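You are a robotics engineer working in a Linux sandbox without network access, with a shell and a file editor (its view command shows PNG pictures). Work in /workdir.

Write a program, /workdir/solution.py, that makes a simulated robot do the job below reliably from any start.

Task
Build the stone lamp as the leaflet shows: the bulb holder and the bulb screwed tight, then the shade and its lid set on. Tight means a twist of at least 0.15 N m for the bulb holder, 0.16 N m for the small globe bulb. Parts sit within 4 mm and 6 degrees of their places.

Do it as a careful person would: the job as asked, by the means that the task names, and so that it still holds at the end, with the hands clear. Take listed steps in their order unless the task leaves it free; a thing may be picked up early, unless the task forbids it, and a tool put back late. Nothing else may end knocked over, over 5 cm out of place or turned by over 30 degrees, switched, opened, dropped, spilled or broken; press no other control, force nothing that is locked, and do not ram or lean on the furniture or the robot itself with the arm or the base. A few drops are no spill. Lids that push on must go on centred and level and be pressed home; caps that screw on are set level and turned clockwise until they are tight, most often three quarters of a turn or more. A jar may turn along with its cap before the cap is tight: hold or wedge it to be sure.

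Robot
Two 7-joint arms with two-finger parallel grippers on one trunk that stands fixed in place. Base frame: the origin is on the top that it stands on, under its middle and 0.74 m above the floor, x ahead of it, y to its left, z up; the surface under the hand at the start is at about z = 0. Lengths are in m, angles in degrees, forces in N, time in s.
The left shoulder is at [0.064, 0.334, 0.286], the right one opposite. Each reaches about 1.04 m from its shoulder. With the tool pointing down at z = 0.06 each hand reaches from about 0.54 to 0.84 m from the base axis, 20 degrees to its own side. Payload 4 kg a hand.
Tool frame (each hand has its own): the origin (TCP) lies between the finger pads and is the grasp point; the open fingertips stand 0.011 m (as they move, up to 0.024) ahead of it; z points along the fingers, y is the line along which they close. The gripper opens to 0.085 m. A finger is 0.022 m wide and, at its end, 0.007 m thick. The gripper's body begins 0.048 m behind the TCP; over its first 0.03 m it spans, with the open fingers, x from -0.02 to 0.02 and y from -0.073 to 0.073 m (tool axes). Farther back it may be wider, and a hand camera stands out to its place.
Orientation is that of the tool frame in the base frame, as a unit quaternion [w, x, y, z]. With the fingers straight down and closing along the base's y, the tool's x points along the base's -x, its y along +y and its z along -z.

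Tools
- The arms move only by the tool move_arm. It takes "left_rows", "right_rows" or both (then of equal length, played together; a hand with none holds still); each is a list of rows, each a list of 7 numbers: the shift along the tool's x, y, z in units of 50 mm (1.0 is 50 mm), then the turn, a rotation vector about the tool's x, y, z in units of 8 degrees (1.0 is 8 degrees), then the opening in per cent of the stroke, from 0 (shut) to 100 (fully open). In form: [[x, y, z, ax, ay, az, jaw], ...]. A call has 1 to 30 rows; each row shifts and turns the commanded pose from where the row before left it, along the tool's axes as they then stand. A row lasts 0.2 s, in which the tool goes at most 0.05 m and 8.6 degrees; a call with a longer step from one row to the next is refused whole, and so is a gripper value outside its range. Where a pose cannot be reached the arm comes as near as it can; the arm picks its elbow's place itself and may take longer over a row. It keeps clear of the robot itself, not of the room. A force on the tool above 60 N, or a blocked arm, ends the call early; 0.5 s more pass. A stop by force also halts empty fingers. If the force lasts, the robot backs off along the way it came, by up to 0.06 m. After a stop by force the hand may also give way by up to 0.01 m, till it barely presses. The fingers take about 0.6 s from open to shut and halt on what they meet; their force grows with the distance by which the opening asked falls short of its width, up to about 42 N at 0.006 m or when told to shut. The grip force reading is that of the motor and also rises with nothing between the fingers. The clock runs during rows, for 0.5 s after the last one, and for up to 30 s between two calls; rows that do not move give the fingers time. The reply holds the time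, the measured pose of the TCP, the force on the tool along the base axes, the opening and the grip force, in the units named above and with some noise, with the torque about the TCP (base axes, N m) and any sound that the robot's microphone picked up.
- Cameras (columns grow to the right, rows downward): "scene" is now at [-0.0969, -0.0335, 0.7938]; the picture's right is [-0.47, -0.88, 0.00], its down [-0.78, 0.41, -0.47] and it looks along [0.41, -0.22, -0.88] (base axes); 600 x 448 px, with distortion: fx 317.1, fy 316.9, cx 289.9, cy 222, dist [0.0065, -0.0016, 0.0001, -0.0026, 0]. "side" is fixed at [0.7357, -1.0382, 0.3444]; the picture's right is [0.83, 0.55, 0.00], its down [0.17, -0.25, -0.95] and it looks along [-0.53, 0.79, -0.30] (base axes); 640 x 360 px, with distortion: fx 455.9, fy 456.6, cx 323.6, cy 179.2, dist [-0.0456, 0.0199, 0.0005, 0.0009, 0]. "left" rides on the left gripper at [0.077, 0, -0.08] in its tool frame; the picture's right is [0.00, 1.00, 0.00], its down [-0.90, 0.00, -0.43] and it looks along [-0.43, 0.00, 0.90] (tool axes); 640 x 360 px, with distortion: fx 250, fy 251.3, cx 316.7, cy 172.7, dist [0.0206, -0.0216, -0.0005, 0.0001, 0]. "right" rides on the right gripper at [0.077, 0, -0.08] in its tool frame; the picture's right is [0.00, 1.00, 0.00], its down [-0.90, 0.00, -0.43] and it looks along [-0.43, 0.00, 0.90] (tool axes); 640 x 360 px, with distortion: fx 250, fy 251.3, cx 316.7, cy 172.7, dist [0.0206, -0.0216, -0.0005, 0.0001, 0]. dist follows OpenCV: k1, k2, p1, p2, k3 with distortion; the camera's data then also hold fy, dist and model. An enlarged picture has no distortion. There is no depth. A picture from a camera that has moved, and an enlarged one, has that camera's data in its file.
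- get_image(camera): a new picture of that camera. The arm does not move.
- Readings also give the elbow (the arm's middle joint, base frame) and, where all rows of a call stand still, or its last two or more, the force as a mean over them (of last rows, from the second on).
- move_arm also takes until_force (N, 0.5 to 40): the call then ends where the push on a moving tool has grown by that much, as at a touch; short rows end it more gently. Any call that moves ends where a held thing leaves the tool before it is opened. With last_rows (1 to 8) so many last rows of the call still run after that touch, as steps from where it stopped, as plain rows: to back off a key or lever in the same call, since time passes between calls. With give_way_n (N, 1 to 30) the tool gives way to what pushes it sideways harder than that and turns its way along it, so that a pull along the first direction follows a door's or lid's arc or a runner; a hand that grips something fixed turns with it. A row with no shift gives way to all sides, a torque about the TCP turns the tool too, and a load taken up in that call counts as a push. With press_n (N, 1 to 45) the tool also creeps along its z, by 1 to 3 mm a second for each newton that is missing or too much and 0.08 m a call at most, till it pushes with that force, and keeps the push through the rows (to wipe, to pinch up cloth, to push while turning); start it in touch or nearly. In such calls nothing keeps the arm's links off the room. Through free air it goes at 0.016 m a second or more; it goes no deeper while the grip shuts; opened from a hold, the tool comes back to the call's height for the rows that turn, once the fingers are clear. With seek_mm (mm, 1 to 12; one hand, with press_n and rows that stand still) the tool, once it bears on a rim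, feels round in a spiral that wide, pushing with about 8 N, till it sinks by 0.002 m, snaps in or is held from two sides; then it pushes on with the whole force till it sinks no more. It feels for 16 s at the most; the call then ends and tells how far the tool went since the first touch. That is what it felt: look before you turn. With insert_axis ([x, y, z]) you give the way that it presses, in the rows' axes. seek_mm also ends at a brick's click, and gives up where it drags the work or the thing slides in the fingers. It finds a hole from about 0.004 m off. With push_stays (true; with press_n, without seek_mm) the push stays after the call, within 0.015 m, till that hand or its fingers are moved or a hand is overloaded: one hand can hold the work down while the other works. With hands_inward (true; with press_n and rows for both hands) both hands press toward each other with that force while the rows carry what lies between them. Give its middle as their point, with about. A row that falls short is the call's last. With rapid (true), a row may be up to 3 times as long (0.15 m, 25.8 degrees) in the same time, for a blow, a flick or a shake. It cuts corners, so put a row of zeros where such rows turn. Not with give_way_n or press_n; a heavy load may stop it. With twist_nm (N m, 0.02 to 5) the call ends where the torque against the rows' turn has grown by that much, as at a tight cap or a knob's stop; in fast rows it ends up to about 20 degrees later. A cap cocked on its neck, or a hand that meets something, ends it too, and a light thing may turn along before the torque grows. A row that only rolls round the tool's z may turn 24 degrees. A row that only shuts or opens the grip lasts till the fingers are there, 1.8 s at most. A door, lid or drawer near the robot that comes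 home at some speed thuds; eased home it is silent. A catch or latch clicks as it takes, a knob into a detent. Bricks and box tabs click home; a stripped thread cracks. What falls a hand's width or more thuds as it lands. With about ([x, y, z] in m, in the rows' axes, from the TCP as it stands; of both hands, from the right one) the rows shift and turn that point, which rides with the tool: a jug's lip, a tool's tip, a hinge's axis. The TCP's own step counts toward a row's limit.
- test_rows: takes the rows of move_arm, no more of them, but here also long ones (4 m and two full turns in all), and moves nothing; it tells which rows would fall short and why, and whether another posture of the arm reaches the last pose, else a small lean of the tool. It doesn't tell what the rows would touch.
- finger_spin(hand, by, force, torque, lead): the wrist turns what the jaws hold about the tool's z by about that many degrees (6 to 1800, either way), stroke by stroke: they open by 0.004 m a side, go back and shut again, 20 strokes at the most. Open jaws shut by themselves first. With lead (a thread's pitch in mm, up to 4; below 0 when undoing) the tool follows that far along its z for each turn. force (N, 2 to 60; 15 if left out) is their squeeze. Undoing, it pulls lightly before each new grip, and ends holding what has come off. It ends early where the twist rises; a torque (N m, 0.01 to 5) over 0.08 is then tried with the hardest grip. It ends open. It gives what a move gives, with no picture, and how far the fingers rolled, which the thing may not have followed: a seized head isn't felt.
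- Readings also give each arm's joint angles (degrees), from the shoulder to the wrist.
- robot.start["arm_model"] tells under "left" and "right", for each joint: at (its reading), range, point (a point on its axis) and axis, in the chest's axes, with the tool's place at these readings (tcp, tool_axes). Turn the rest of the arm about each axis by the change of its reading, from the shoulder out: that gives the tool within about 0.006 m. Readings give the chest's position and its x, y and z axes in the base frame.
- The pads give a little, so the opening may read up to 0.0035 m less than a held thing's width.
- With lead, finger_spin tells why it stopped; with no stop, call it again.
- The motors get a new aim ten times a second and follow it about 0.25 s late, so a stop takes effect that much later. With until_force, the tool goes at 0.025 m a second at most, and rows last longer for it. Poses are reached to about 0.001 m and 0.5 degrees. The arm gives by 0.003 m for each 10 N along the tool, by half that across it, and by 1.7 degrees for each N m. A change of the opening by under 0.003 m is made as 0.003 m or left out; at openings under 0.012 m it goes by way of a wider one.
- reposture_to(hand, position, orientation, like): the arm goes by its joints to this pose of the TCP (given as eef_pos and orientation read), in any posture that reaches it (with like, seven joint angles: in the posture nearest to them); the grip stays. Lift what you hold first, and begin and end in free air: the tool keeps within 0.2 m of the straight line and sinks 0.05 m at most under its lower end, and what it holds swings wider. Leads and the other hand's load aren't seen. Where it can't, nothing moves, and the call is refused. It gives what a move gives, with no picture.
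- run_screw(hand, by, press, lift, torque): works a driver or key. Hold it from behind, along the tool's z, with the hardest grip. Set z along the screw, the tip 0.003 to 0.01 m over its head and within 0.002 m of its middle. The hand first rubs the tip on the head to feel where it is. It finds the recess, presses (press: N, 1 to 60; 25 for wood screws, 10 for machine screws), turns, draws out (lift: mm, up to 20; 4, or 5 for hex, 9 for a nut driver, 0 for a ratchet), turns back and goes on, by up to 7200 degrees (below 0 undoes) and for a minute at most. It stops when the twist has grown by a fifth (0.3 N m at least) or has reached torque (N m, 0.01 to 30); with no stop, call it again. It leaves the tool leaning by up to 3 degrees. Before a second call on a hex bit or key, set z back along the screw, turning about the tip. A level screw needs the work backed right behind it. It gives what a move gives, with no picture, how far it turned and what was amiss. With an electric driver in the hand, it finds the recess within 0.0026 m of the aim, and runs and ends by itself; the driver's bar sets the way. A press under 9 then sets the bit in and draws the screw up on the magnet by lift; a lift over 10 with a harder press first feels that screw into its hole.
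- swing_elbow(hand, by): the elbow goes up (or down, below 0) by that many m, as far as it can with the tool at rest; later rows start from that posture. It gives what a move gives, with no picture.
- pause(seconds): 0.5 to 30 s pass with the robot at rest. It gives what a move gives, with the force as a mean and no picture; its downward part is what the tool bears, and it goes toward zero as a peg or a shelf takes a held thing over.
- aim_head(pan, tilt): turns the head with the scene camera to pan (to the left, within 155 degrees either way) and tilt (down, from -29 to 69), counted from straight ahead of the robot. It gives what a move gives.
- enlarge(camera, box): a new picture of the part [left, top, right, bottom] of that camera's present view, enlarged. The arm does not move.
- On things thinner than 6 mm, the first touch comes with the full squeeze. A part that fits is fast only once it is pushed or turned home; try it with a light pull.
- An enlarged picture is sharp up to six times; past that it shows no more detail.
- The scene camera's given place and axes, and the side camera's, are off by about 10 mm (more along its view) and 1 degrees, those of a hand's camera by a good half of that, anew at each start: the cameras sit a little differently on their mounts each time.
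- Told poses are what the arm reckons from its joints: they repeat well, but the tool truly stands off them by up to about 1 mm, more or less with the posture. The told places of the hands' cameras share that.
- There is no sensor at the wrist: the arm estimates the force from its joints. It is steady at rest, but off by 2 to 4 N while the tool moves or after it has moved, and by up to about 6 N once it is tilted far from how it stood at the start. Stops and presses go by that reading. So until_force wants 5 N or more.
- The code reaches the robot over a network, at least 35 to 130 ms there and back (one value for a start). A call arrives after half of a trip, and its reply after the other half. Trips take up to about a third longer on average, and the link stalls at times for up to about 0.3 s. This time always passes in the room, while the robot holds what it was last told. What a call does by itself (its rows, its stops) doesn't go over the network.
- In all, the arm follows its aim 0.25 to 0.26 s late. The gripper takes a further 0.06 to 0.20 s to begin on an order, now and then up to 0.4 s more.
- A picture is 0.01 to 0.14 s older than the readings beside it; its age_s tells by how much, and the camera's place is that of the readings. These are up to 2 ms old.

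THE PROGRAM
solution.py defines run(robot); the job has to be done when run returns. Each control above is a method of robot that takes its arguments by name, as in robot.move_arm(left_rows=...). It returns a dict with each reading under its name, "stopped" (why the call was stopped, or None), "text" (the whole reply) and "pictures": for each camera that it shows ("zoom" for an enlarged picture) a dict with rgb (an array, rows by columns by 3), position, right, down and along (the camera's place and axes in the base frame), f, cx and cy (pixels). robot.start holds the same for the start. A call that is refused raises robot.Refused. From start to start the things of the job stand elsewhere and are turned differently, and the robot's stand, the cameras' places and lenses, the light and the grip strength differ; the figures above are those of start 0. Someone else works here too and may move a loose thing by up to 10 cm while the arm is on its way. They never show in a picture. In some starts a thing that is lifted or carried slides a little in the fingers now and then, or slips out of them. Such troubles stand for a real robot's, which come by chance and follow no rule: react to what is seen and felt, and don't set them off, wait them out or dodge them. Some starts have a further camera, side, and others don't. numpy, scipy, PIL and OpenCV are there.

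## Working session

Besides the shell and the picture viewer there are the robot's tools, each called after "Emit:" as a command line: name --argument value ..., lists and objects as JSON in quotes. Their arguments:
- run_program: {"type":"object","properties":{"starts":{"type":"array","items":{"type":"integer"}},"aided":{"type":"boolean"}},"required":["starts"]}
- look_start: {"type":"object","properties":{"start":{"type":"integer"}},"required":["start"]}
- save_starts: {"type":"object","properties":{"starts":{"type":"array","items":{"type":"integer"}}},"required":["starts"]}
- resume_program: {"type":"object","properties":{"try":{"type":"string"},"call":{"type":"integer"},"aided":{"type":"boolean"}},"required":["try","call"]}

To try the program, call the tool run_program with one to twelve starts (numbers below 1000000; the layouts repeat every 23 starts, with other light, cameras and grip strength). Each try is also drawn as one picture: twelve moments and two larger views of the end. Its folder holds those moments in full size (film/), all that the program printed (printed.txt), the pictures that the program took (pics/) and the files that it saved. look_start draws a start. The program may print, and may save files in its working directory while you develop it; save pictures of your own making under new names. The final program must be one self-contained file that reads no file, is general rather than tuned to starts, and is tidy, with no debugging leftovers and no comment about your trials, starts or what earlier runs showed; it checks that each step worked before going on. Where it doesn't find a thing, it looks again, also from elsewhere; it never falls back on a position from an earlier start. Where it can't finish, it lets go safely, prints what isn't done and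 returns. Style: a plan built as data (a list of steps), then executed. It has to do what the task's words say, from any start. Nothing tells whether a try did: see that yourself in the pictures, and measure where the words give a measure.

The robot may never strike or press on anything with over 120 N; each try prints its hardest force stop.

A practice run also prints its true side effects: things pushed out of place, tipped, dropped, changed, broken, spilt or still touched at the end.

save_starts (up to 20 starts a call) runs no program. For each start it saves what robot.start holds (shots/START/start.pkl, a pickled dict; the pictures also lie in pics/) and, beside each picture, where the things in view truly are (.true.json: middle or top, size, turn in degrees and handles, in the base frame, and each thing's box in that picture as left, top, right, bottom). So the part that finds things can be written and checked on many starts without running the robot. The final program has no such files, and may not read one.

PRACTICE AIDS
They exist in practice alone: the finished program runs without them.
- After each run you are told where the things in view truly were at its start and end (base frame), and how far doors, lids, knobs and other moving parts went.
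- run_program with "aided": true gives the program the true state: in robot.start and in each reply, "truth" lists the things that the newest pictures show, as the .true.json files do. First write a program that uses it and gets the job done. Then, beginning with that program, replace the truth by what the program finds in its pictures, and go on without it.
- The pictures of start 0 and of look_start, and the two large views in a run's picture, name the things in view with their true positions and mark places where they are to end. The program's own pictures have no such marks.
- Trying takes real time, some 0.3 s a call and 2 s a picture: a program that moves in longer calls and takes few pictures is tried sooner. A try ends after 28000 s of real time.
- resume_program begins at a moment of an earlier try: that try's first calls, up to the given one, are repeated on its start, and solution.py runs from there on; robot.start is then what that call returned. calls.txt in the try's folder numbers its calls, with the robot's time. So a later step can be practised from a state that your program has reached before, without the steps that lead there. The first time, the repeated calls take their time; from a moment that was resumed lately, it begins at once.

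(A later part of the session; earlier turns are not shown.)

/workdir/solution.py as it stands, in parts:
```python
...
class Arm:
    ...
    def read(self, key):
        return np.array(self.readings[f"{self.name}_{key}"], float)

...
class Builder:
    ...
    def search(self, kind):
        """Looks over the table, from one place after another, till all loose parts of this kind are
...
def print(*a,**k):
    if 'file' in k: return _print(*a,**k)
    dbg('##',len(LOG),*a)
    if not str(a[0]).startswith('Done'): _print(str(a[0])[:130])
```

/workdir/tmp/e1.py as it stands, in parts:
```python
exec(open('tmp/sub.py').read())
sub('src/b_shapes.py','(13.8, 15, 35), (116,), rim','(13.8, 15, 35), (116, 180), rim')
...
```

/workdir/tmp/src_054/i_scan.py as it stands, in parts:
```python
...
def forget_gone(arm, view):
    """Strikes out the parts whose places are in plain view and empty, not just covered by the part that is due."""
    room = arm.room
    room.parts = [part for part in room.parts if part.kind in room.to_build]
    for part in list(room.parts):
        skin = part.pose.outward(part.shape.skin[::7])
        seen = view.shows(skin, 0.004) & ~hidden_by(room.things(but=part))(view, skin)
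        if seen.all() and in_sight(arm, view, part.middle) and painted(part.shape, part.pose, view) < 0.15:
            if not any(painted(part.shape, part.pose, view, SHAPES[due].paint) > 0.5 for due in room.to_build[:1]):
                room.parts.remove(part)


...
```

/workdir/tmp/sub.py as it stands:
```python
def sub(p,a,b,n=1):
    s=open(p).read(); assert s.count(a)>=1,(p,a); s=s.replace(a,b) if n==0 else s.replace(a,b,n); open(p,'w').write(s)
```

```bash
cd /workdir && cat src/k_job.py | head -c 29000
```

```text
# ----------------------------------------------------------------------------- the job

STACK = ("green stone", "spacer", "red stone", "spacer", "blue stone", "spacer", "yellow stone", "spacer",
         "purple stone", "spacer", "white stone")
STACK_SEATS = 0.0295 + np.cumsum([0] + [0.009 if kind == "spacer" else 0.013 for kind in STACK[:-1]])
PLAN = [Put(kind, ROD.height, float(seat), lean=32, ring=True) for kind, seat in zip(STACK, STACK_SEATS)] + [
    Put("holder", entry=ROD.height, seat=0.156),
    Screw("holder", pitch=0.001, seat=0.1523),
    Put("bulb", entry=0.1885, seat=0.1805, lean=-45),
    Screw("bulb", pitch=0.0023, seat=0.172),
    Put("shade", entry=0.163, seat=0.155),
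    Put("lid", entry=0.2333, seat=0.2303),
]
ATTEMPTS = 10
SEATED, ASKEW, ABSENT = "seated", "askew", "not on the lamp"
PLAIN_LAMP, FAINT_LAMP = 0.24, 0.12
TOUCH, PULL, HOLD_DOWN = 7.0, 8.0, 15.0
TIGHT_TWIST, SPIN_TWIST, STOP_TWIST = 0.18, 0.25, 0.36


class Builder:
    def __init__(self, robot):
        self.robot, self.room, readings = robot, Room(), dict(robot.start)
        self.room.to_build = [step.kind for step in PLAN if isinstance(step, Put)]
        self.arms = [Arm(robot, readings, self.room, name) for name in ("left", "right")]
        self.arms[0].other, self.arms[1].other = self.arms[::-1]
        self.busy = self.arms[0]

    def use(self, arm):
        """Clears the way for this arm."""
        arm.other.park()
        if arm.is_twisted():
            arm.straighten()
        self.busy = arm
        return arm

    # getting to know the table

    def spread(self, x, y, apart, height):
        """Puts both hands side by side, high over the table."""
        goals = {arm: Pose(np.array([x, y + arm.side * apart, height]), downward(0)) for arm in self.arms}
        for arm in sorted(self.arms, key=lambda arm: -arm.other.pose.gap(goals[arm])[0]):
            arm.travel(goals[arm])

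    def find_workplace(self):
        room = self.room
        for arm in self.arms:
            arm.follow(arm.pose.raised(max(0, 0.4 - arm.pose.p[2])))
        for place in ((0.42, 0, 0.25, 0.45), (0.36, 0, 0.2, 0.5), (0.48, 0, 0.3, 0.42)):
            self.spread(*place)
            views = [arm.view() for arm in self.arms]
            try:
                room.board = find_board(views)
                for arm, view in zip(self.arms, views):
                    arm.grey = view.grey = board_grey(view, room.board)
                room.lamp = find_lamp(views, room.board)
            except Trouble as trouble:
                print(f"Looking again: {trouble}.")
                continue
            room.leaflet = None
            align_fixtures(room, views, (0.012, 0.008, 0.005))
            room.leaflet = find_leaflet(views, room.board)
            return
        raise Trouble("the board with the lamp base is not to be found")

    def survey(self):
        room = self.room
        self.find_workplace()
        for arm in self.arms:
            if not calibrate(self.use(arm)):
                print(f"Looking again: the {arm.name} camera's views of the lamp do not agree.")
                arm.mount = Pose(np.zeros(3))
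                self.find_workplace()
                if not calibrate(self.use(arm)):
                    raise Trouble(f"the {arm.name} camera's views of the lamp do not agree")
        self.spread(room.board.p[0] + 0.09, room.board.p[1], 0.22, 0.38)
        align_fixtures(room, [arm.view() for arm in self.arms], (0.02, 0.012, 0.008, 0.005, 0.003))
        for arm in self.arms:
            scan(arm)

    def search(self, kind):
        """Looks over the table, from one place after another, till all loose parts of this kind are
        known; tells whether they are."""
        room = self.room
        spots = [(0, -0.25), (0, 0.25), (0, 0), (-0.15, -0.45), (-0.15, 0.45), (0.15, -0.5), (0.15, 0.5), (-0.2, 0)]
        spots.sort(key=lambda spot: np.linalg.norm(room.board.outward(np.append(spot, 0)) - self.busy.pose.p))
        for heading, spot in product((0, 120, 240), spots):
            if room.missing(kind) <= 0:
                break
            target = room.board.outward(np.append(spot, 0))
            for arm in sorted(self.arms, key=lambda arm: np.linalg.norm(arm.shoulder - target)):
                poses = viewpoints(arm, target, 0.38, 10)
                poses.sort(key=lambda pose: -pose.R[:, 0] @ direction(heading, 90))
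                if poses and go_to_any(self.use(arm), poses):
                    scan(arm)
                    break
        return room.missing(kind) <= 0

    # taking a part

    def choose(self, step, shunned):
        """The pick to go for. Of like parts, one that has fallen on the lamp comes first, before it
        is built in; then one not yet tried, plainly seen and with much space round it."""
        room, picks = self.room, []

        def rank(part):
            untried = all(old.part is not part for old in shunned)
            return untried, min(part.score, BEYOND_DOUBT), room.space_round(part)

        self.search(step.kind)
        parts = list(filter(room.fell_on_lamp, room.loose(step.kind))) or room.loose(step.kind)
        if not parts:
            raise Lost(f"the {step.kind} is nowhere to be seen")
        for part in sorted(parts, key=rank, reverse=True):
            picks += filter(None, [plan_pick(self.arms, part, step, shunned)])
            if picks and picks[-1].cost < 3:
                break
        if not picks:
            room.parts = [part for part in room.parts if part not in parts]
            raise Trouble(f"no hand can get at the {step.kind}")
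        return min(picks, key=lambda pick: pick.cost)

    def aim(self, step, shunned):
        """Hovers over a part, looks at it from there, and returns a pick that starts from there."""
        room, pick = self.room, self.choose(step, shunned)
        for _ in range(6):
            arm = self.use(pick.arm)
            shunned.append(pick)
            arm.jaws = pick.opening
            arm.travel(pick.hover)
            shunned.pop()
            view, part = scan(arm), pick.part
            align_fixtures(room, [view], (0.005, 0.003), turning=False)
            if part in room.parts and not room.behind_rod(part, view):
                room.parts.remove(part)
                part = examine(arm, step.kind, part.middle)
                if part is None:
                    shunned.append(pick)
                    scan(arm)
            pick = plan_pick([arm], part, step, shunned) if part in room.loose(step.kind) else None
            if pick is None or pick.cost > 3:
                pick = self.choose(step, shunned)
            if pick.part is part and pick.arm is arm and pick.at_hand:
                return pick
        raise Trouble(f"the {step.kind} is not where it was seen")

    def close_on(self, arm, kind, held, width):
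        arm.set_jaws(0)
        if not -0.0045 < arm.opening - width < 0.002:
            raise Trouble(f"the jaws closed to {1000 * arm.opening:.0f} mm, which is not the {kind}'s width")
        arm.held = Part(kind, held)

    def fetch(self, step, shunned):
        pick = self.aim(step, shunned)
        arm = pick.arm
        shunned.append(pick)
        arm.jaws = pick.opening
        near = pick.tool.toward(pick.hover, 0.6)
        arm.follow(near, step=0.02)
        arm.settle(near)
        self.room.parts.remove(pick.part)
        if pick.slide is not None:
            arm.follow(pick.tool.raised(-0.005 * pick.drawn), step=0.004, until_force=TOUCH)
            feel = {"press_n": TOUCH, "insert_axis": arm.plumb} if pick.drawn else {"until_force": TOUCH}
            arm.follow(arm.pose.shifted(pick.slide), step=0.004, **feel)
            self.rise(arm)
            raise Trouble(f"the {step.kind} was hemmed in and had to be slid out first")
        if arm.follow(pick.tool, step=0.005, until_force=TOUCH) and not arm.is_at(pick.tool, 0.001):
            raise Trouble(f"the fingers met something on the way to the {step.kind}")
        arm.settle(pick.tool)
        self.close_on(arm, step.kind, pick.held, pick.width)
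        arm.follow(arm.pose.raised(HOVER), step=0.02)
        if pick.by_rim:
            raise Trouble(f"the {step.kind} lay head down and had to be turned over first")
        shunned.pop()
        return arm

    # bringing it on

    def check_grip(self, arm, second_look):
        """Measures how the part now sits between the fingers; tells whether it was plain to see.
        At a second look faint edges will do if they lie where they were expected."""
        held, tool = arm.held, arm.pose
        view = arm.close_up(held.shape.middle(tool @ held.pose), held.shape.size / 2 + 0.008)
        place = fit_in_hand(held.shape, tool @ held.pose, view)
        far, swing = place.gap(tool @ held.pose)
        enough = (0.13 if held.kind == "bulb" else 0.2) * (0.55 if second_look and far < 0.0025 and swing < 8 else 1)
        plain = agreement(held.shape, place, view) > enough
        if plain:
            held.pose = tool.inverse() @ place
        return plain

    def sight_lamp(self, arm):
        """Corrects the lamp's place from here and tells how well it fits. A view from the side
        tells too little of how far away it is, and leaves that as it was."""
        room, before, trials = self.room, self.room.lamp, []
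        in_hand = [(arm.held.shape, arm.pose @ arm.held.pose)] if arm.held else []
        top = np.append(room.lamp.p[:2], room.lamp_top() - 0.015)
        shape, pose = room.lamp_pieces()[-1]
        above = pose.p[2] + shape.height - 0.03 if room.built else 0.001
        view = arm.close_up(top, 0.04)
        for coarse in ((), (0.008, 0.005)):
            score = align_lamp(room, [view], coarse + (0.003, 0.002, 0.0012, 0.001), in_hand, above)
            trials.append((score - 0.02 * len(coarse), room.lamp.p - before.p))
            room.lamp = before
        score, shift = max(trials, key=lambda trial: trial[0])
        away = unit((top - view.camera.p) * [1, 1, 0])
        sideways = ramp(angle_between(view.camera.p - top, UP), 50, 65)
        if score > FAINT_LAMP:
            room.lamp = before.shifted(shift - sideways * away * (shift @ away))
        return score

    def relocate_lamp(self, arm):
        """Looks down on the lamp; if it is not where it was, finds it anew from higher up."""
        room, before = self.room, self.room.lamp

        def look_down(distance, swing):
            poses = viewpoints(arm, np.append(room.lamp.p[:2], room.lamp_top()), distance, -10)
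            wrist = arm.joints()[6] + swing
            go_to_any(arm, sorted(poses, key=lambda pose: abs(arm.solve(pose)[6] - wrist)))

        for enough, swing in ((PLAIN_LAMP, 0), (PLAIN_LAMP, 70), (FAINT_LAMP, -140)):
            look_down(0.22, swing)
            if self.sight_lamp(arm) > enough:
                return
            room.lamp = before
            look_down(0.32, 0)
            views = [arm.view()]
            room.lamp = find_lamp(views, room.board)
            align_lamp(room, views, (0.012, 0.008, 0.005, 0.003))
        room.lamp = before
        raise Trouble("the lamp is not to be made out")

    def line_up(self, arm, step):
        """Brings the held part beside the lamp's top and measures both; returns roll and release height."""
        room, enough, swing = self.room, PLAIN_LAMP, 0
        if arm.held.pose.axis[0] < -0.35:
            self.relocate_lamp(arm)
        for _ in range(6):
            planned = arm.held.pose
            cost, roll, release = plan_entry(arm, step, planned, near=arm.joints()[6] + swing)
            if cost == np.inf:
                raise Trouble(f"the {arm.name} hand cannot bring the {step.kind} on as it holds it")
            arm.travel(lookout(room, step, roll, planned))
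            swing = 0 if self.check_grip(arm, second_look=swing != 0) else np.copysign(100, -arm.joints()[6])
            if swing:
                continue
            if self.sight_lamp(arm) < enough:
                self.relocate_lamp(arm)
                enough = FAINT_LAMP
            elif planned.gap(arm.held.pose)[0] < 0.003 and planned.gap(arm.held.pose)[1] < 5:
                return roll, release
        raise Trouble(f"the {step.kind} in the fingers and the lamp are not plain to see")

    def holds_fast(self, arm, unloaded):
        """Pulls the held part up a little; tells whether the lamp hangs on to it, and if so gives way again."""
        start = arm.pose
        arm.follow(start.raised(0.011), step=0.003)
        fast = unloaded - arm.read("contact_force")[2] > PULL
        if fast:
            arm.follow(start.raised(0.001), step=0.003)
        return fast

    def lower(self, arm, step, roll, release):
        """Lowers the held part, feeling its way where it bears early; tells whether the lamp has it,
        by how deep it went or else by a light pull."""
        room, held = self.room, arm.held

        def height():
            return (arm.pose @ held.pose).p[2] - room.lamp.p[2]

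        def centred():
            return np.linalg.norm(((arm.pose @ held.pose).p - room.lamp.p)[:2]) < 0.0075

        def lower_to(z):
            return arm.follow(arm.pose.raised(z - height()), step=0.004, until_force=TOUCH)

        def feel_in():
            arm.play([np.zeros(6)] * 10, press_n=8, seek_mm=4, insert_axis=arm.plumb)

        unloaded = arm.read("contact_force")[2]
        above = tool_pose(room.on_lamp(room.lamp_top() - room.lamp.p[2] + 0.006), roll, held.pose)
        arm.follow(above.raised(0.016), above, step=0.02)
        arm.settle(above)
        if step.ring:
            deep_enough = max(release + 0.006, min(step.entry - 0.03, step.seat + LONGEST_SLIDE))
            for _ in range(5):
                if not centred() or not lower_to(release + 0.001) or height() < deep_enough:
                    break
                feel_in()
            return centred() and height() < step.entry - 0.012 or self.holds_fast(arm, unloaded)
        lower_to(step.seat - 0.006)
        for short in (0.0012, 0.0025, 0.0025):
            if centred() and height() > step.seat + short:
                feel_in()
        return centred() and -0.005 < height() - step.seat < 0.004 or self.holds_fast(arm, unloaded)

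    def bring_on(self, arm, step):
        for _ in range(3):
            if self.lower(arm, step, *self.line_up(arm, step)):
                arm.follow(arm.pose.raised(0 if step.ring else 0.001))
                self.room.build(step.kind, step.seat)
                self.let_go(arm)
                return
            self.rise(arm)
            self.relocate_lamp(arm)
        raise Trouble(f"the {step.kind} does not go on")

    def let_go(self, arm):
        """Opens the fingers a little and lifts them clear of the lamp or the table."""
        arm.held = None
        arm.set_jaws(max(arm.opening, 0.01) + 0.011)
        self.rise(arm)

    def rise(self, arm):
        points = arm.pose.outward(arm.balls()[:, :3])
        by_lamp = np.hypot(*(points - self.room.lamp.p)[:, :2].T).min() < 0.035
        top = self.room.lamp_top() + 0.04 if by_lamp else 0.1
        arm.follow(arm.pose.raised(max(0.02, top - points[:, 2].min())), step=0.02)

    def free_hand(self, arm):
        """After a mishap: sets down what the hand still holds, and takes it up into free air."""
        for tool in islice(plan_rests(arm), 4) if arm.held else ():
            with suppress(Trouble):
                self.rise(arm)
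                arm.travel(tool.raised(HOVER))
                break
        with suppress(Trouble):
            if arm.held is not None:
                depth = arm.held.shape.lowest(arm.pose @ arm.held.pose) + 0.005
                arm.follow(arm.pose.raised(-depth), step=0.005, until_force=TOUCH)
                self.room.note(Part(arm.held.kind, arm.pose @ arm.held.pose))
        self.let_go(arm)

    def inspect(self):
        """Looks at the lamp from the side and tells whether its last part is seated, askew or absent."""
        arm, (*below, (shape, place)) = self.busy, self.room.lamp_pieces()
        verdict, ring = ABSENT, self.room.built[-1][0] in STACK
        target, hidden = shape.middle(place), hidden_by(below)
        for lean, swing in ((-20, 0), (-30, 50)) if ring else ((-50, 0), (-40, 50), (-20, -50)):
            poses = [pose for distance in (0.21, 0.27) for pose in viewpoints(arm, target, distance, lean)]
            wrist = arm.joints()[6] + swing
            if not go_to_any(arm, sorted(poses, key=lambda pose: abs(arm.solve(pose)[6] - wrist) // 20)):
                continue
            view = arm.close_up(target, shape.size / 2 + 0.012)
            starts = [(place, FINE), (place, COARSE[1:] + FINE)] + [(place.raised(0.007), COARSE + FINE)] * (not ring)
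            pose = max((fit(shape, start, view, reaches, hidden=hidden) for start, reaches in starts),
                       key=lambda pose: merit(shape, pose, view, hidden))
            if merit(shape, pose, view, hidden) > 0.13:
                off = np.linalg.norm(np.cross(shape.middle(pose) - target, unit(target - view.camera.p)))
                if off < 0.0033 and (ring or pose.tilt < 4.5):
                    return SEATED
                verdict = ASKEW
        return verdict

    def gone_astray(self):
        """Looks for the lamp's last part on the table; if it is there, it counts as loose again."""
        room, kind = self.room, self.room.built[-1][0]
        room.to_build.insert(0, kind)
        scan(self.busy)
        if self.search(kind):
            room.built.pop()
            return True
        room.to_build.remove(kind)
        return False

    def lift_off(self, step):
        """Takes a part that seems askew off the lamp again and returns the arm that has it;
        returns None if its thread has caught after all."""
        room = self.room
        arm = self.grip_from_above(step.kind, 0.024, 0.004)
        unloaded = arm.read("contact_force")[2]
        held = Pose(arm.pose.inward(room.on_lamp(step.seat + 0.004).p), downward(0).T)
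        self.close_on(arm, step.kind, held, 2 * SHAPES[step.kind].band[0])
        if self.holds_fast(arm, unloaded):
            self.let_go(arm)
            return None
        room.to_build.insert(0, room.built.pop()[0])
        self.rise(arm)
        return arm

    def put(self, step):
        room, shunned, below = self.room, [], len(self.room.built)
        for _ in range(ATTEMPTS):
            taken = felt_on = False
            try:
                arm = self.lift_off(step) if len(room.built) > below else self.fetch(step, shunned)
                if arm is None:
                    return
                taken = True
                self.bring_on(arm, step)
                felt_on = True
            except Lost:
                raise
            except Trouble as trouble:
                print(f"Trying again to {step}: {trouble}.")
                self.free_hand(self.busy)
                scan(self.busy)
                if taken and len(room.built) == below and room.missing(step.kind, BEYOND_DOUBT) > 0:
                    room.build(step.kind, step.seat)
            if len(room.built) == below:
                continue
            verdict = self.inspect()
            if verdict is ABSENT or verdict is ASKEW and step.ring:
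                if not self.gone_astray():
                    if felt_on or verdict is ASKEW:
                        return
                    raise Lost(f"the {step.kind} is nowhere to be seen")
            if verdict is SEATED:
                return
            print(f"Trying again to {step}: it is {verdict}.")
        raise Trouble("it did not work in several attempts")

    # screwing

    def grip_from_above(self, kind, spare=0.014, higher=0.0):
        """Takes the lamp's topmost part with the tool on its axis and the wrist at mid-travel."""
        room, shape = self.room, SHAPES[kind]
        height = room.built[-1][1] + higher + shape.band[1] - 0.002 + fingertip(2 * shape.band[0])
        options = []
        for arm, heading in product(self.arms, ROLLS):
            tool = Pose(room.on_lamp(height).p, downward(heading))
            cost = strain(arm, [tool, tool.raised(HOVER)]) + 0.002 * abs(arm.solve(tool)[6])
            options.append((cost + 0.1 * (arm is not self.busy), arm, tool))
        cost, arm, tool = min(options, key=lambda option: option[0])
        if cost == np.inf:
            raise Trouble(f"no hand gets straight over the {kind}")
        self.use(arm).jaws = min(2 * shape.band[0] + spare, STROKE)
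        for enough in (PLAIN_LAMP, FAINT_LAMP):
            arm.travel(Pose(room.on_lamp(height + HOVER).p, tool.R))
            if self.sight_lamp(arm) > enough:
                break
            self.relocate_lamp(arm)
        arm.travel(Pose(room.on_lamp(height + HOVER).p, tool.R))
        tool = Pose(room.on_lamp(height).p, tool.R)
        arm.settle(tool.raised(0.035))
        if arm.follow(tool, step=0.005, until_force=TOUCH) and not arm.is_at(tool, 0.002):
            raise Trouble(f"the fingers met something on the way to the {kind}")
        arm.settle(tool)
        return arm

    def stroke(self, arm, **options):
        """Turns clockwise by a few small steps; returns the mean twist after them."""
        twists = []
        for _ in range(6):
            arm.play([[0, 0, 0, 0, 0, 0.3]], **options)
            twists.append(arm.read("torque")[2])
        return float(np.mean(twists[1:]))

    def pinch_up(self, arm, kind):
        """Turns on in short strokes, pressing the lamp down so that it does not turn along, till
        the part meets its stop and the fingers slip on it; tells whether it is tight."""
        start, width, twists = arm.pose, 2 * SHAPES[kind].band[0], []
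        arm.jaws = width + 0.01
        idle = np.mean([self.stroke(arm) for _ in range(4)])
        for _ in range(16):
            for pose in (Pose(start.p, arm.pose.R), start, start):
                arm.follow(pose)
            arm.set_jaws(0)
            if abs(arm.opening - width) > 0.005:
                raise Trouble(f"the {kind} is not between the fingers")
            arm.play([np.zeros(6)] * 4, press_n=HOLD_DOWN, push_stays=True)
            slipping = np.clip(0.011 * arm.read("gripper_force"), SPIN_TWIST, STOP_TWIST)
            twists.append(self.stroke(arm, press_n=HOLD_DOWN, push_stays=True) - idle)
            arm.set_jaws(width + 0.01)
            if len(twists) >= 3 and min(twists[-3:]) >= slipping:
                return True
        return np.mean(twists[-6:]) >= TIGHT_TWIST

    def turn_home(self, step):
        """Spins the topmost part down and pinches it up; tells whether it ended tight."""
        arm, tight = self.grip_from_above(step.kind), False
        for _ in range(5):
            reply = arm.call("finger_spin", hand=arm.name, by=720, force=20, torque=SPIN_TWIST, lead=1000 * step.pitch)
            tight = bool(reply["stopped"]) and self.pinch_up(arm, step.kind)
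            if tight:
                break
        arm.jaws = arm.opening
        self.rise(arm)
        return tight

    def screw(self, step):
        room, put = self.room, PLAN[PLAN.index(step) - 1]
        for _ in range(4):
            try:
                tight = self.turn_home(step)
            except Trouble as trouble:
                print(f"Trying again to {step}: {trouble}.")
                self.free_hand(self.busy)
                tight = False
            room.built[-1] = step.kind, step.seat if tight else put.seat
            self.relocate_lamp(self.busy)
            verdict = self.inspect()
            if tight and verdict is SEATED:
                return
            print(f"Trying again to {step}: it is not {'down on its seat' if tight else 'tight'}.")
            room.built[-1] = put.kind, put.seat
            if verdict is ABSENT and self.gone_astray():
                self.put(put)
        raise Trouble("it did not work in several attempts")

    def withdraw(self):
        """Leaves both hands empty and away from the lamp."""
        for arm in sorted(self.arms, key=lambda arm: arm is not self.busy):
            try:
                if arm.held is not None:
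                    self.free_hand(arm)
                if self.room.lamp is not None:
                    arm.park()
            except (Trouble, self.robot.Refused) as trouble:
                print(f"The {arm.name} hand stays where it is: {trouble}.")


def run(robot):
    builder = Builder(robot)
    actions = {Put: builder.put, Screw: builder.screw}
    remaining = list(PLAN)
    try:
        builder.survey()
        while remaining:
            actions[type(remaining[0])](remaining[0])
            print(f"Done: {remaining.pop(0)}.")
    except (Trouble, robot.Refused) as trouble:
        print(f"Stopped: {trouble}. Not done: {'; '.join(map(str, remaining))}.")
    finally:
        builder.withdraw()
```

```bash
cd /workdir; cat tmp/dev.py; ls runs | tail -30
```

```text
import pickle, time, sys, traceback
LOG=[]; TRUTH={}; TAG=['']; DBG=open('dbg.txt','w')
def dbg(*a): print(*a,file=DBG,flush=True)
def _picture(self, box=(0,0,640,360)):
    r=self.robot.enlarge(camera=self.name, box=[float(v) for v in box]); p=r['pictures']['zoom']
    f=sys._getframe(); names=[]
    while f: names.append(f.f_code.co_name); f=f.f_back
    rm=self.room
    LOG.append(dict(tag=TAG[0],by=[n for n in names[1:9] if n not in('view','close_up','w') and n[0]!='<'][:3],cam=self.name,box=box,pic={k:v for k,v in p.items() if k!='rgb'},truth=r.get('truth'),
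        st={k:v for k,v in self.readings.items() if k.startswith(('left','right','t','chest')) and k not in('text','truth')},grey=self.grey,mount=(self.mount.p,self.mount.R),shape=p['rgb'].shape,
        room=_room(rm),held=self.held and (self.held.kind,_p(self.held.pose))))
    return p
Arm.picture=_picture
def _p(x): return None if x is None else (x.p,x.R)
def _room(r): return dict(board=_p(r.board),leaflet=_p(r.leaflet),lamp=_p(r.lamp),built=list(r.built),to_build=list(r.to_build),parts=[(p.kind,_p(p.pose),p.score) for p in r.parts])
def dump(b,name='state.pkl'):
    pickle.dump(dict(**_room(b.room),arms={a.name:dict(mount=_p(a.mount),grey=a.grey) for a in b.arms},readings={k:v for k,v in b.arms[0].readings.items() if k not in('pictures','truth')}),open(name,'wb'))
    pickle.dump(LOG,open('log.pkl','wb'))
def _wrap(owner,name,after):
    old=globals()[name] if owner is None else getattr(owner,name)
    def w(*a,**k):
        pre=after(None,a,k,None,True)
        r=old(*a,**k); after(r,a,k,pre,False); return r
    if owner is None: globals()[name]=w
    else: setattr(owner,name,w)
def mm(v): return np.round(np.asarray(v)*1e3,1).tolist()
def _lean(h): return round(float(np.degrees(np.arctan2(h.axis[0],-h.axis[2]))),1)
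NC=[0]
def _call(r,a,k,pre,first):
    if first: NC[0]+=1; return
    if r.get('stopped') or r.get('heard'): dbg('   !',a[0].name,a[1],[x for x in k if 'rows' not in x],r['t'],str(r.get('stopped'))[:70],r.get('heard') or '',mm(a[0].pose.p),r.get('fingers rolled') or '')
_wrap(Arm,'call',_call)
def _survey(r,a,k,pre,first):
    if not first: b=a[0]; dump(b,'survey.pkl'); dbg('survey',len(LOG),'missing',[k for k in SHAPES if b.room.missing(k)],' '.join(f"{p.kind[:3]}{p.score*100:.0f}" for p in b.room.parts))
_wrap(Builder,'survey',_survey)
def _end(r,a,k,pre,first):
    dump(a[0])
    if not first: _print('cpu',round(time.process_time()),'t',a[0].arms[0].readings['t'],'pics',len(LOG),'calls',NC[0],'built',len(a[0].room.built))
_wrap(Builder,'withdraw',_end)
def _aim(r,a,k,pre,first):
    if first: TAG[0]=f'{len(a[0].room.built)} {a[1].kind}'; return
    if r.slide is not None: dbg(TAG[0],r.arm.name,'SLIDE',mm(r.slide),'pic',len(LOG)-1,'at',mm(r.part.middle),'slant',round(180-r.tool.tilt)); return
    dbg(TAG[0],r.arm.name,'pic',len(LOG)-1,'at',mm(r.part.middle),'tilt',round(r.part.pose.tilt),'score',round(r.part.score,2),'lean',_lean(r.held),'slant',round(180-r.tool.tilt),'cost',round(r.cost,2),'space',mm(r.space),'slack',round(r.arm.slack(r.tool)),terr(r.part.kind,r.part.middle,3,r.part.pose))
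_wrap(Builder,'aim',_aim)
def _grip(r,a,k,pre,first):
    arm=a[1]
    if first: return arm.held.pose
    h=arm.held.pose; dbg('   grip pic',len(LOG)-1,'' if r else 'UNCLEAR','open',mm(arm.opening),'moved',mm(h.p-pre.p),'lean',_lean(h),terr(arm.held.kind,arm.held.shape.middle(arm.pose@h),3,arm.pose@h))
_wrap(Builder,'check_grip',_grip)
def _lg(r,a,k,pre,first):
    arm=a[1]
    if first and arm.held is not None: dbg('   release z',mm((arm.pose@arm.held.pose).p[2]-arm.room.lamp.p[2]),'F',arm.read('contact_force').round(1))
_wrap(Builder,'let_go',_lg)
def _insp(r,a,k,pre,first):
    if not first: dbg('   inspect pic',len(LOG)-1,r,INSP); INSP.clear()
INSP=[]
_wrap(Builder,'inspect',_insp)
def _merit(r,a,k,pre,first):
    if not first and sys._getframe(2).f_code.co_name=='inspect':
        L=sys._getframe(2).f_locals; d=a[0].middle(a[1])-L['target']; ray=unit(L['target']-a[2].camera.p)
        INSP.append(f"m{r:.2f} off{1e3*np.linalg.norm(np.cross(d,ray)):.1f} dz{1e3*(d-ray*(d@ray))[2]:.1f} tilt{a[1].tilt:.1f}")
_wrap(None,'merit',_merit)
def _tw(r,a,k,pre,first):
    if not first: DBG.write(f' {r:.2f}')
_wrap(Builder,'stroke',_tw)
def _sl(r,a,k,pre,first):
    if first: return a[0].room.lamp.p
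    dbg('   lamp pic',len(LOG)-1,'moved',mm((a[0].room.lamp.p-pre)[:2]),'score',round(r,2),terr('base',a[0].room.lamp.p,2))
_wrap(Builder,'sight_lamp',_sl)
def _lw(r,a,k,pre,first):
    if not first and not r: dbg('   NOT CAUGHT',mm((a[1].pose@a[1].held.pose).p-a[0].room.lamp.p))
_wrap(Builder,'lower',_lw)
def terr(kind,p,n=3,pose=None):
    T=LOG[-1]['truth']; T=T['things'] if isinstance(T,dict) else T
    key={'lid':'lid','shade':'lamp shade','bulb':'globe','base':'lamp base'}.get(kind,kind)
    T=[x for x in T or [] if key in x['name']]
    if not T: return ''
    x=min(T,key=lambda x:np.linalg.norm(np.array(x['centre'])-p))
    return f"err {mm((p-x['centre'])[:n])}"+('' if pose is None else f" tilt {pose.tilt:.0f}/{x.get('tilt')}")
_print=print
def print(*a,**k):
    if 'file' in k: return _print(*a,**k)
    dbg('##',len(LOG),*a)
    if not str(a[0]).startswith('Done'): _print(str(a[0])[:130])
050_start103
050_start92
050_start93
050_start94
050_start95
050_start96
050_start97
050_start98
050_start99
051_start92
051_start99
052_start92
052_start93
052_start95
052_start99
053_start95
053_start98
053_start99
054_start104
054_start105
054_start106
054_start107
054_start108
054_start109
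054_start110
054_start111
054_start112
054_start113
054_start114
054_start115
```

```bash
cd /workdir && cat runs/054_start111/printed.txt; grep -n -B12 -A12 "does not get" runs/054_start111/dbg.txt | cut -c1-220; python -m pyflakes solution.py 2>/dev/null | head
```

```text
Trying again to put the red stone on: the right hand does not get where it should.
cpu 201 t 1353.2 pics 199 calls 531 built 15
3-   grip pic 69  open 58.1 moved [-0.2, -0.7, 1.1] lean 32.4 
4-   lamp pic 70 moved [-0.2, 0.1] score 0.42 
5-   release z 32.3 F [-1.1  1.8 -0.7]
6-   inspect pic 71 seated ['m0.54 off1.1 dz-0.2 tilt1.1']
7-## 72 Done: put the green stone on.
8-1 spacer right pic 79 at [344.0, 49.2, 16.5] tilt 0 score 0.58 lean 32.0 slant 32 cost 1.04 space 14.7 slack 15 
9-   grip pic 80  open 21.8 moved [-0.0, -0.8, 0.4] lean 32.5 
10-   lamp pic 81 moved [0.7, -0.0] score 0.45 
11-   release z 44.6 F [1.5 1.5 0.3]
12-   inspect pic 82 seated ['m0.74 off0.2 dz-0.1 tilt0.6']
13-## 83 Done: put the spacer on.
14-2 red stone right pic 84 at [141.6, 424.3, 15.1] tilt 22 score 0.49 lean 60.0 slant 43 cost 1.3 space 6.7 slack 35 
15:## 85 Trying again to put the red stone on: the right hand does not get where it should.
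16-   ! right move_arm ['until_force'] 298.5 stopped in row 15 (right hand): the force on the tool changed by as mu  [357.1, -1.1, 33.5] 
17-   release z 1.4 F [ 1.1  0.2 -3.5]
18-2 red stone right pic 89 at [349.9, 8.8, 18.5] tilt 0 score 0.76 lean 32.0 slant 32 cost 0.63 space 38.4 slack 25 
19-   grip pic 90  open 53.4 moved [-0.9, -0.4, 0.6] lean 33.3 
20-   lamp pic 91 moved [-0.6, -0.5] score 0.55 
21-   release z 52.5 F [ 0.3  2.5 -1.2]
22-   inspect pic 92 seated ['m0.65 off0.7 dz-0.4 tilt0.5']
23-## 93 Done: put the red stone on.
24-3 spacer right pic 98 at [384.8, -119.4, 16.5] tilt 0 score 0.57 lean 32.0 slant 32 cost 1.02 space 42.1 slack 15 
25-   grip pic 99  open 21.8 moved [0.1, -0.9, 0.1] lean 32.6 
26-   lamp pic 100 moved [0.1, 0.3] score 0.51 
27-   ! right move_arm ['until_force'] 400.3 stopped in row 26 (right hand): the force on the tool changed by as mu  [239.3, 181.3, 114.0] 
```

```bash
cd /workdir && python - <<'E'
exec(open('tmp/sub.py').read())
sub('src/i_scan.py','''    """Strikes out the parts whose places are in plain view and empty, not just covered by the part that is due."""
''','''    """Strikes out the parts of kinds that are used up, and those whose places are in plain view
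    and empty, not just covered by the part that is due."""
''')
E
tmp/build.sh && python - <<'E'
import ast,re,collections
src=open('/workdir/solution.py').read()
t=ast.parse(src)
defs=[]
for n in ast.walk(t):
    if isinstance(n,(ast.FunctionDef,ast.ClassDef)): defs.append(n.name)
for n in t.body:
    if isinstance(n,ast.Assign):
        for x in ast.walk(n.targets[0]):
            if isinstance(x,ast.Name): defs.append(x.id)
    if isinstance(n,(ast.Import,ast.ImportFrom)):
        defs+= [a.asname or a.name for a in n.names]
c=collections.Counter(re.findall(r'[A-Za-z_][A-Za-z_0-9]*',src))
print('used once:',[d for d in defs if c[d]<2])
# unused locals
for f in ast.walk(t):
    if isinstance(f,ast.FunctionDef):
        st={x.id for x in ast.walk(f) if isinstance(x,ast.Name) and isinstance(x.ctx,ast.Store)}|{a.arg for a in f.args.args}
        ld={x.id for x in ast.walk(f) if isinstance(x,ast.Name) and isinstance(x.ctx,ast.Load)}
        u=st-ld-{'_','self'}
        if u: print(f.name,u)
print(len(src.splitlines()), max(map(len,src.splitlines())))
print([l for l in src.splitlines() if re.search(r'open\(|pickle|truth|start ?\d|trial run|debug|TODO',l)])
E
grep -n "#" solution.py | grep -v -- "-----"
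```

```text
used once: ['__matmul__']
2152 120
[]
806:    # kinematics
844:    # keeping clear
924:    # moving
1008:    # looking
1663:    # getting to know the table
1725:    # taking a part
1804:    # bringing it on
2040:    # screwing
```

```bash
cd /workdir && cp -r src tmp/src_055 && cp solution.py tmp/clean_055.py && md5sum solution.py
```

```text
46df94ef1952d5a5cff007b5582a5551  solution.py
```

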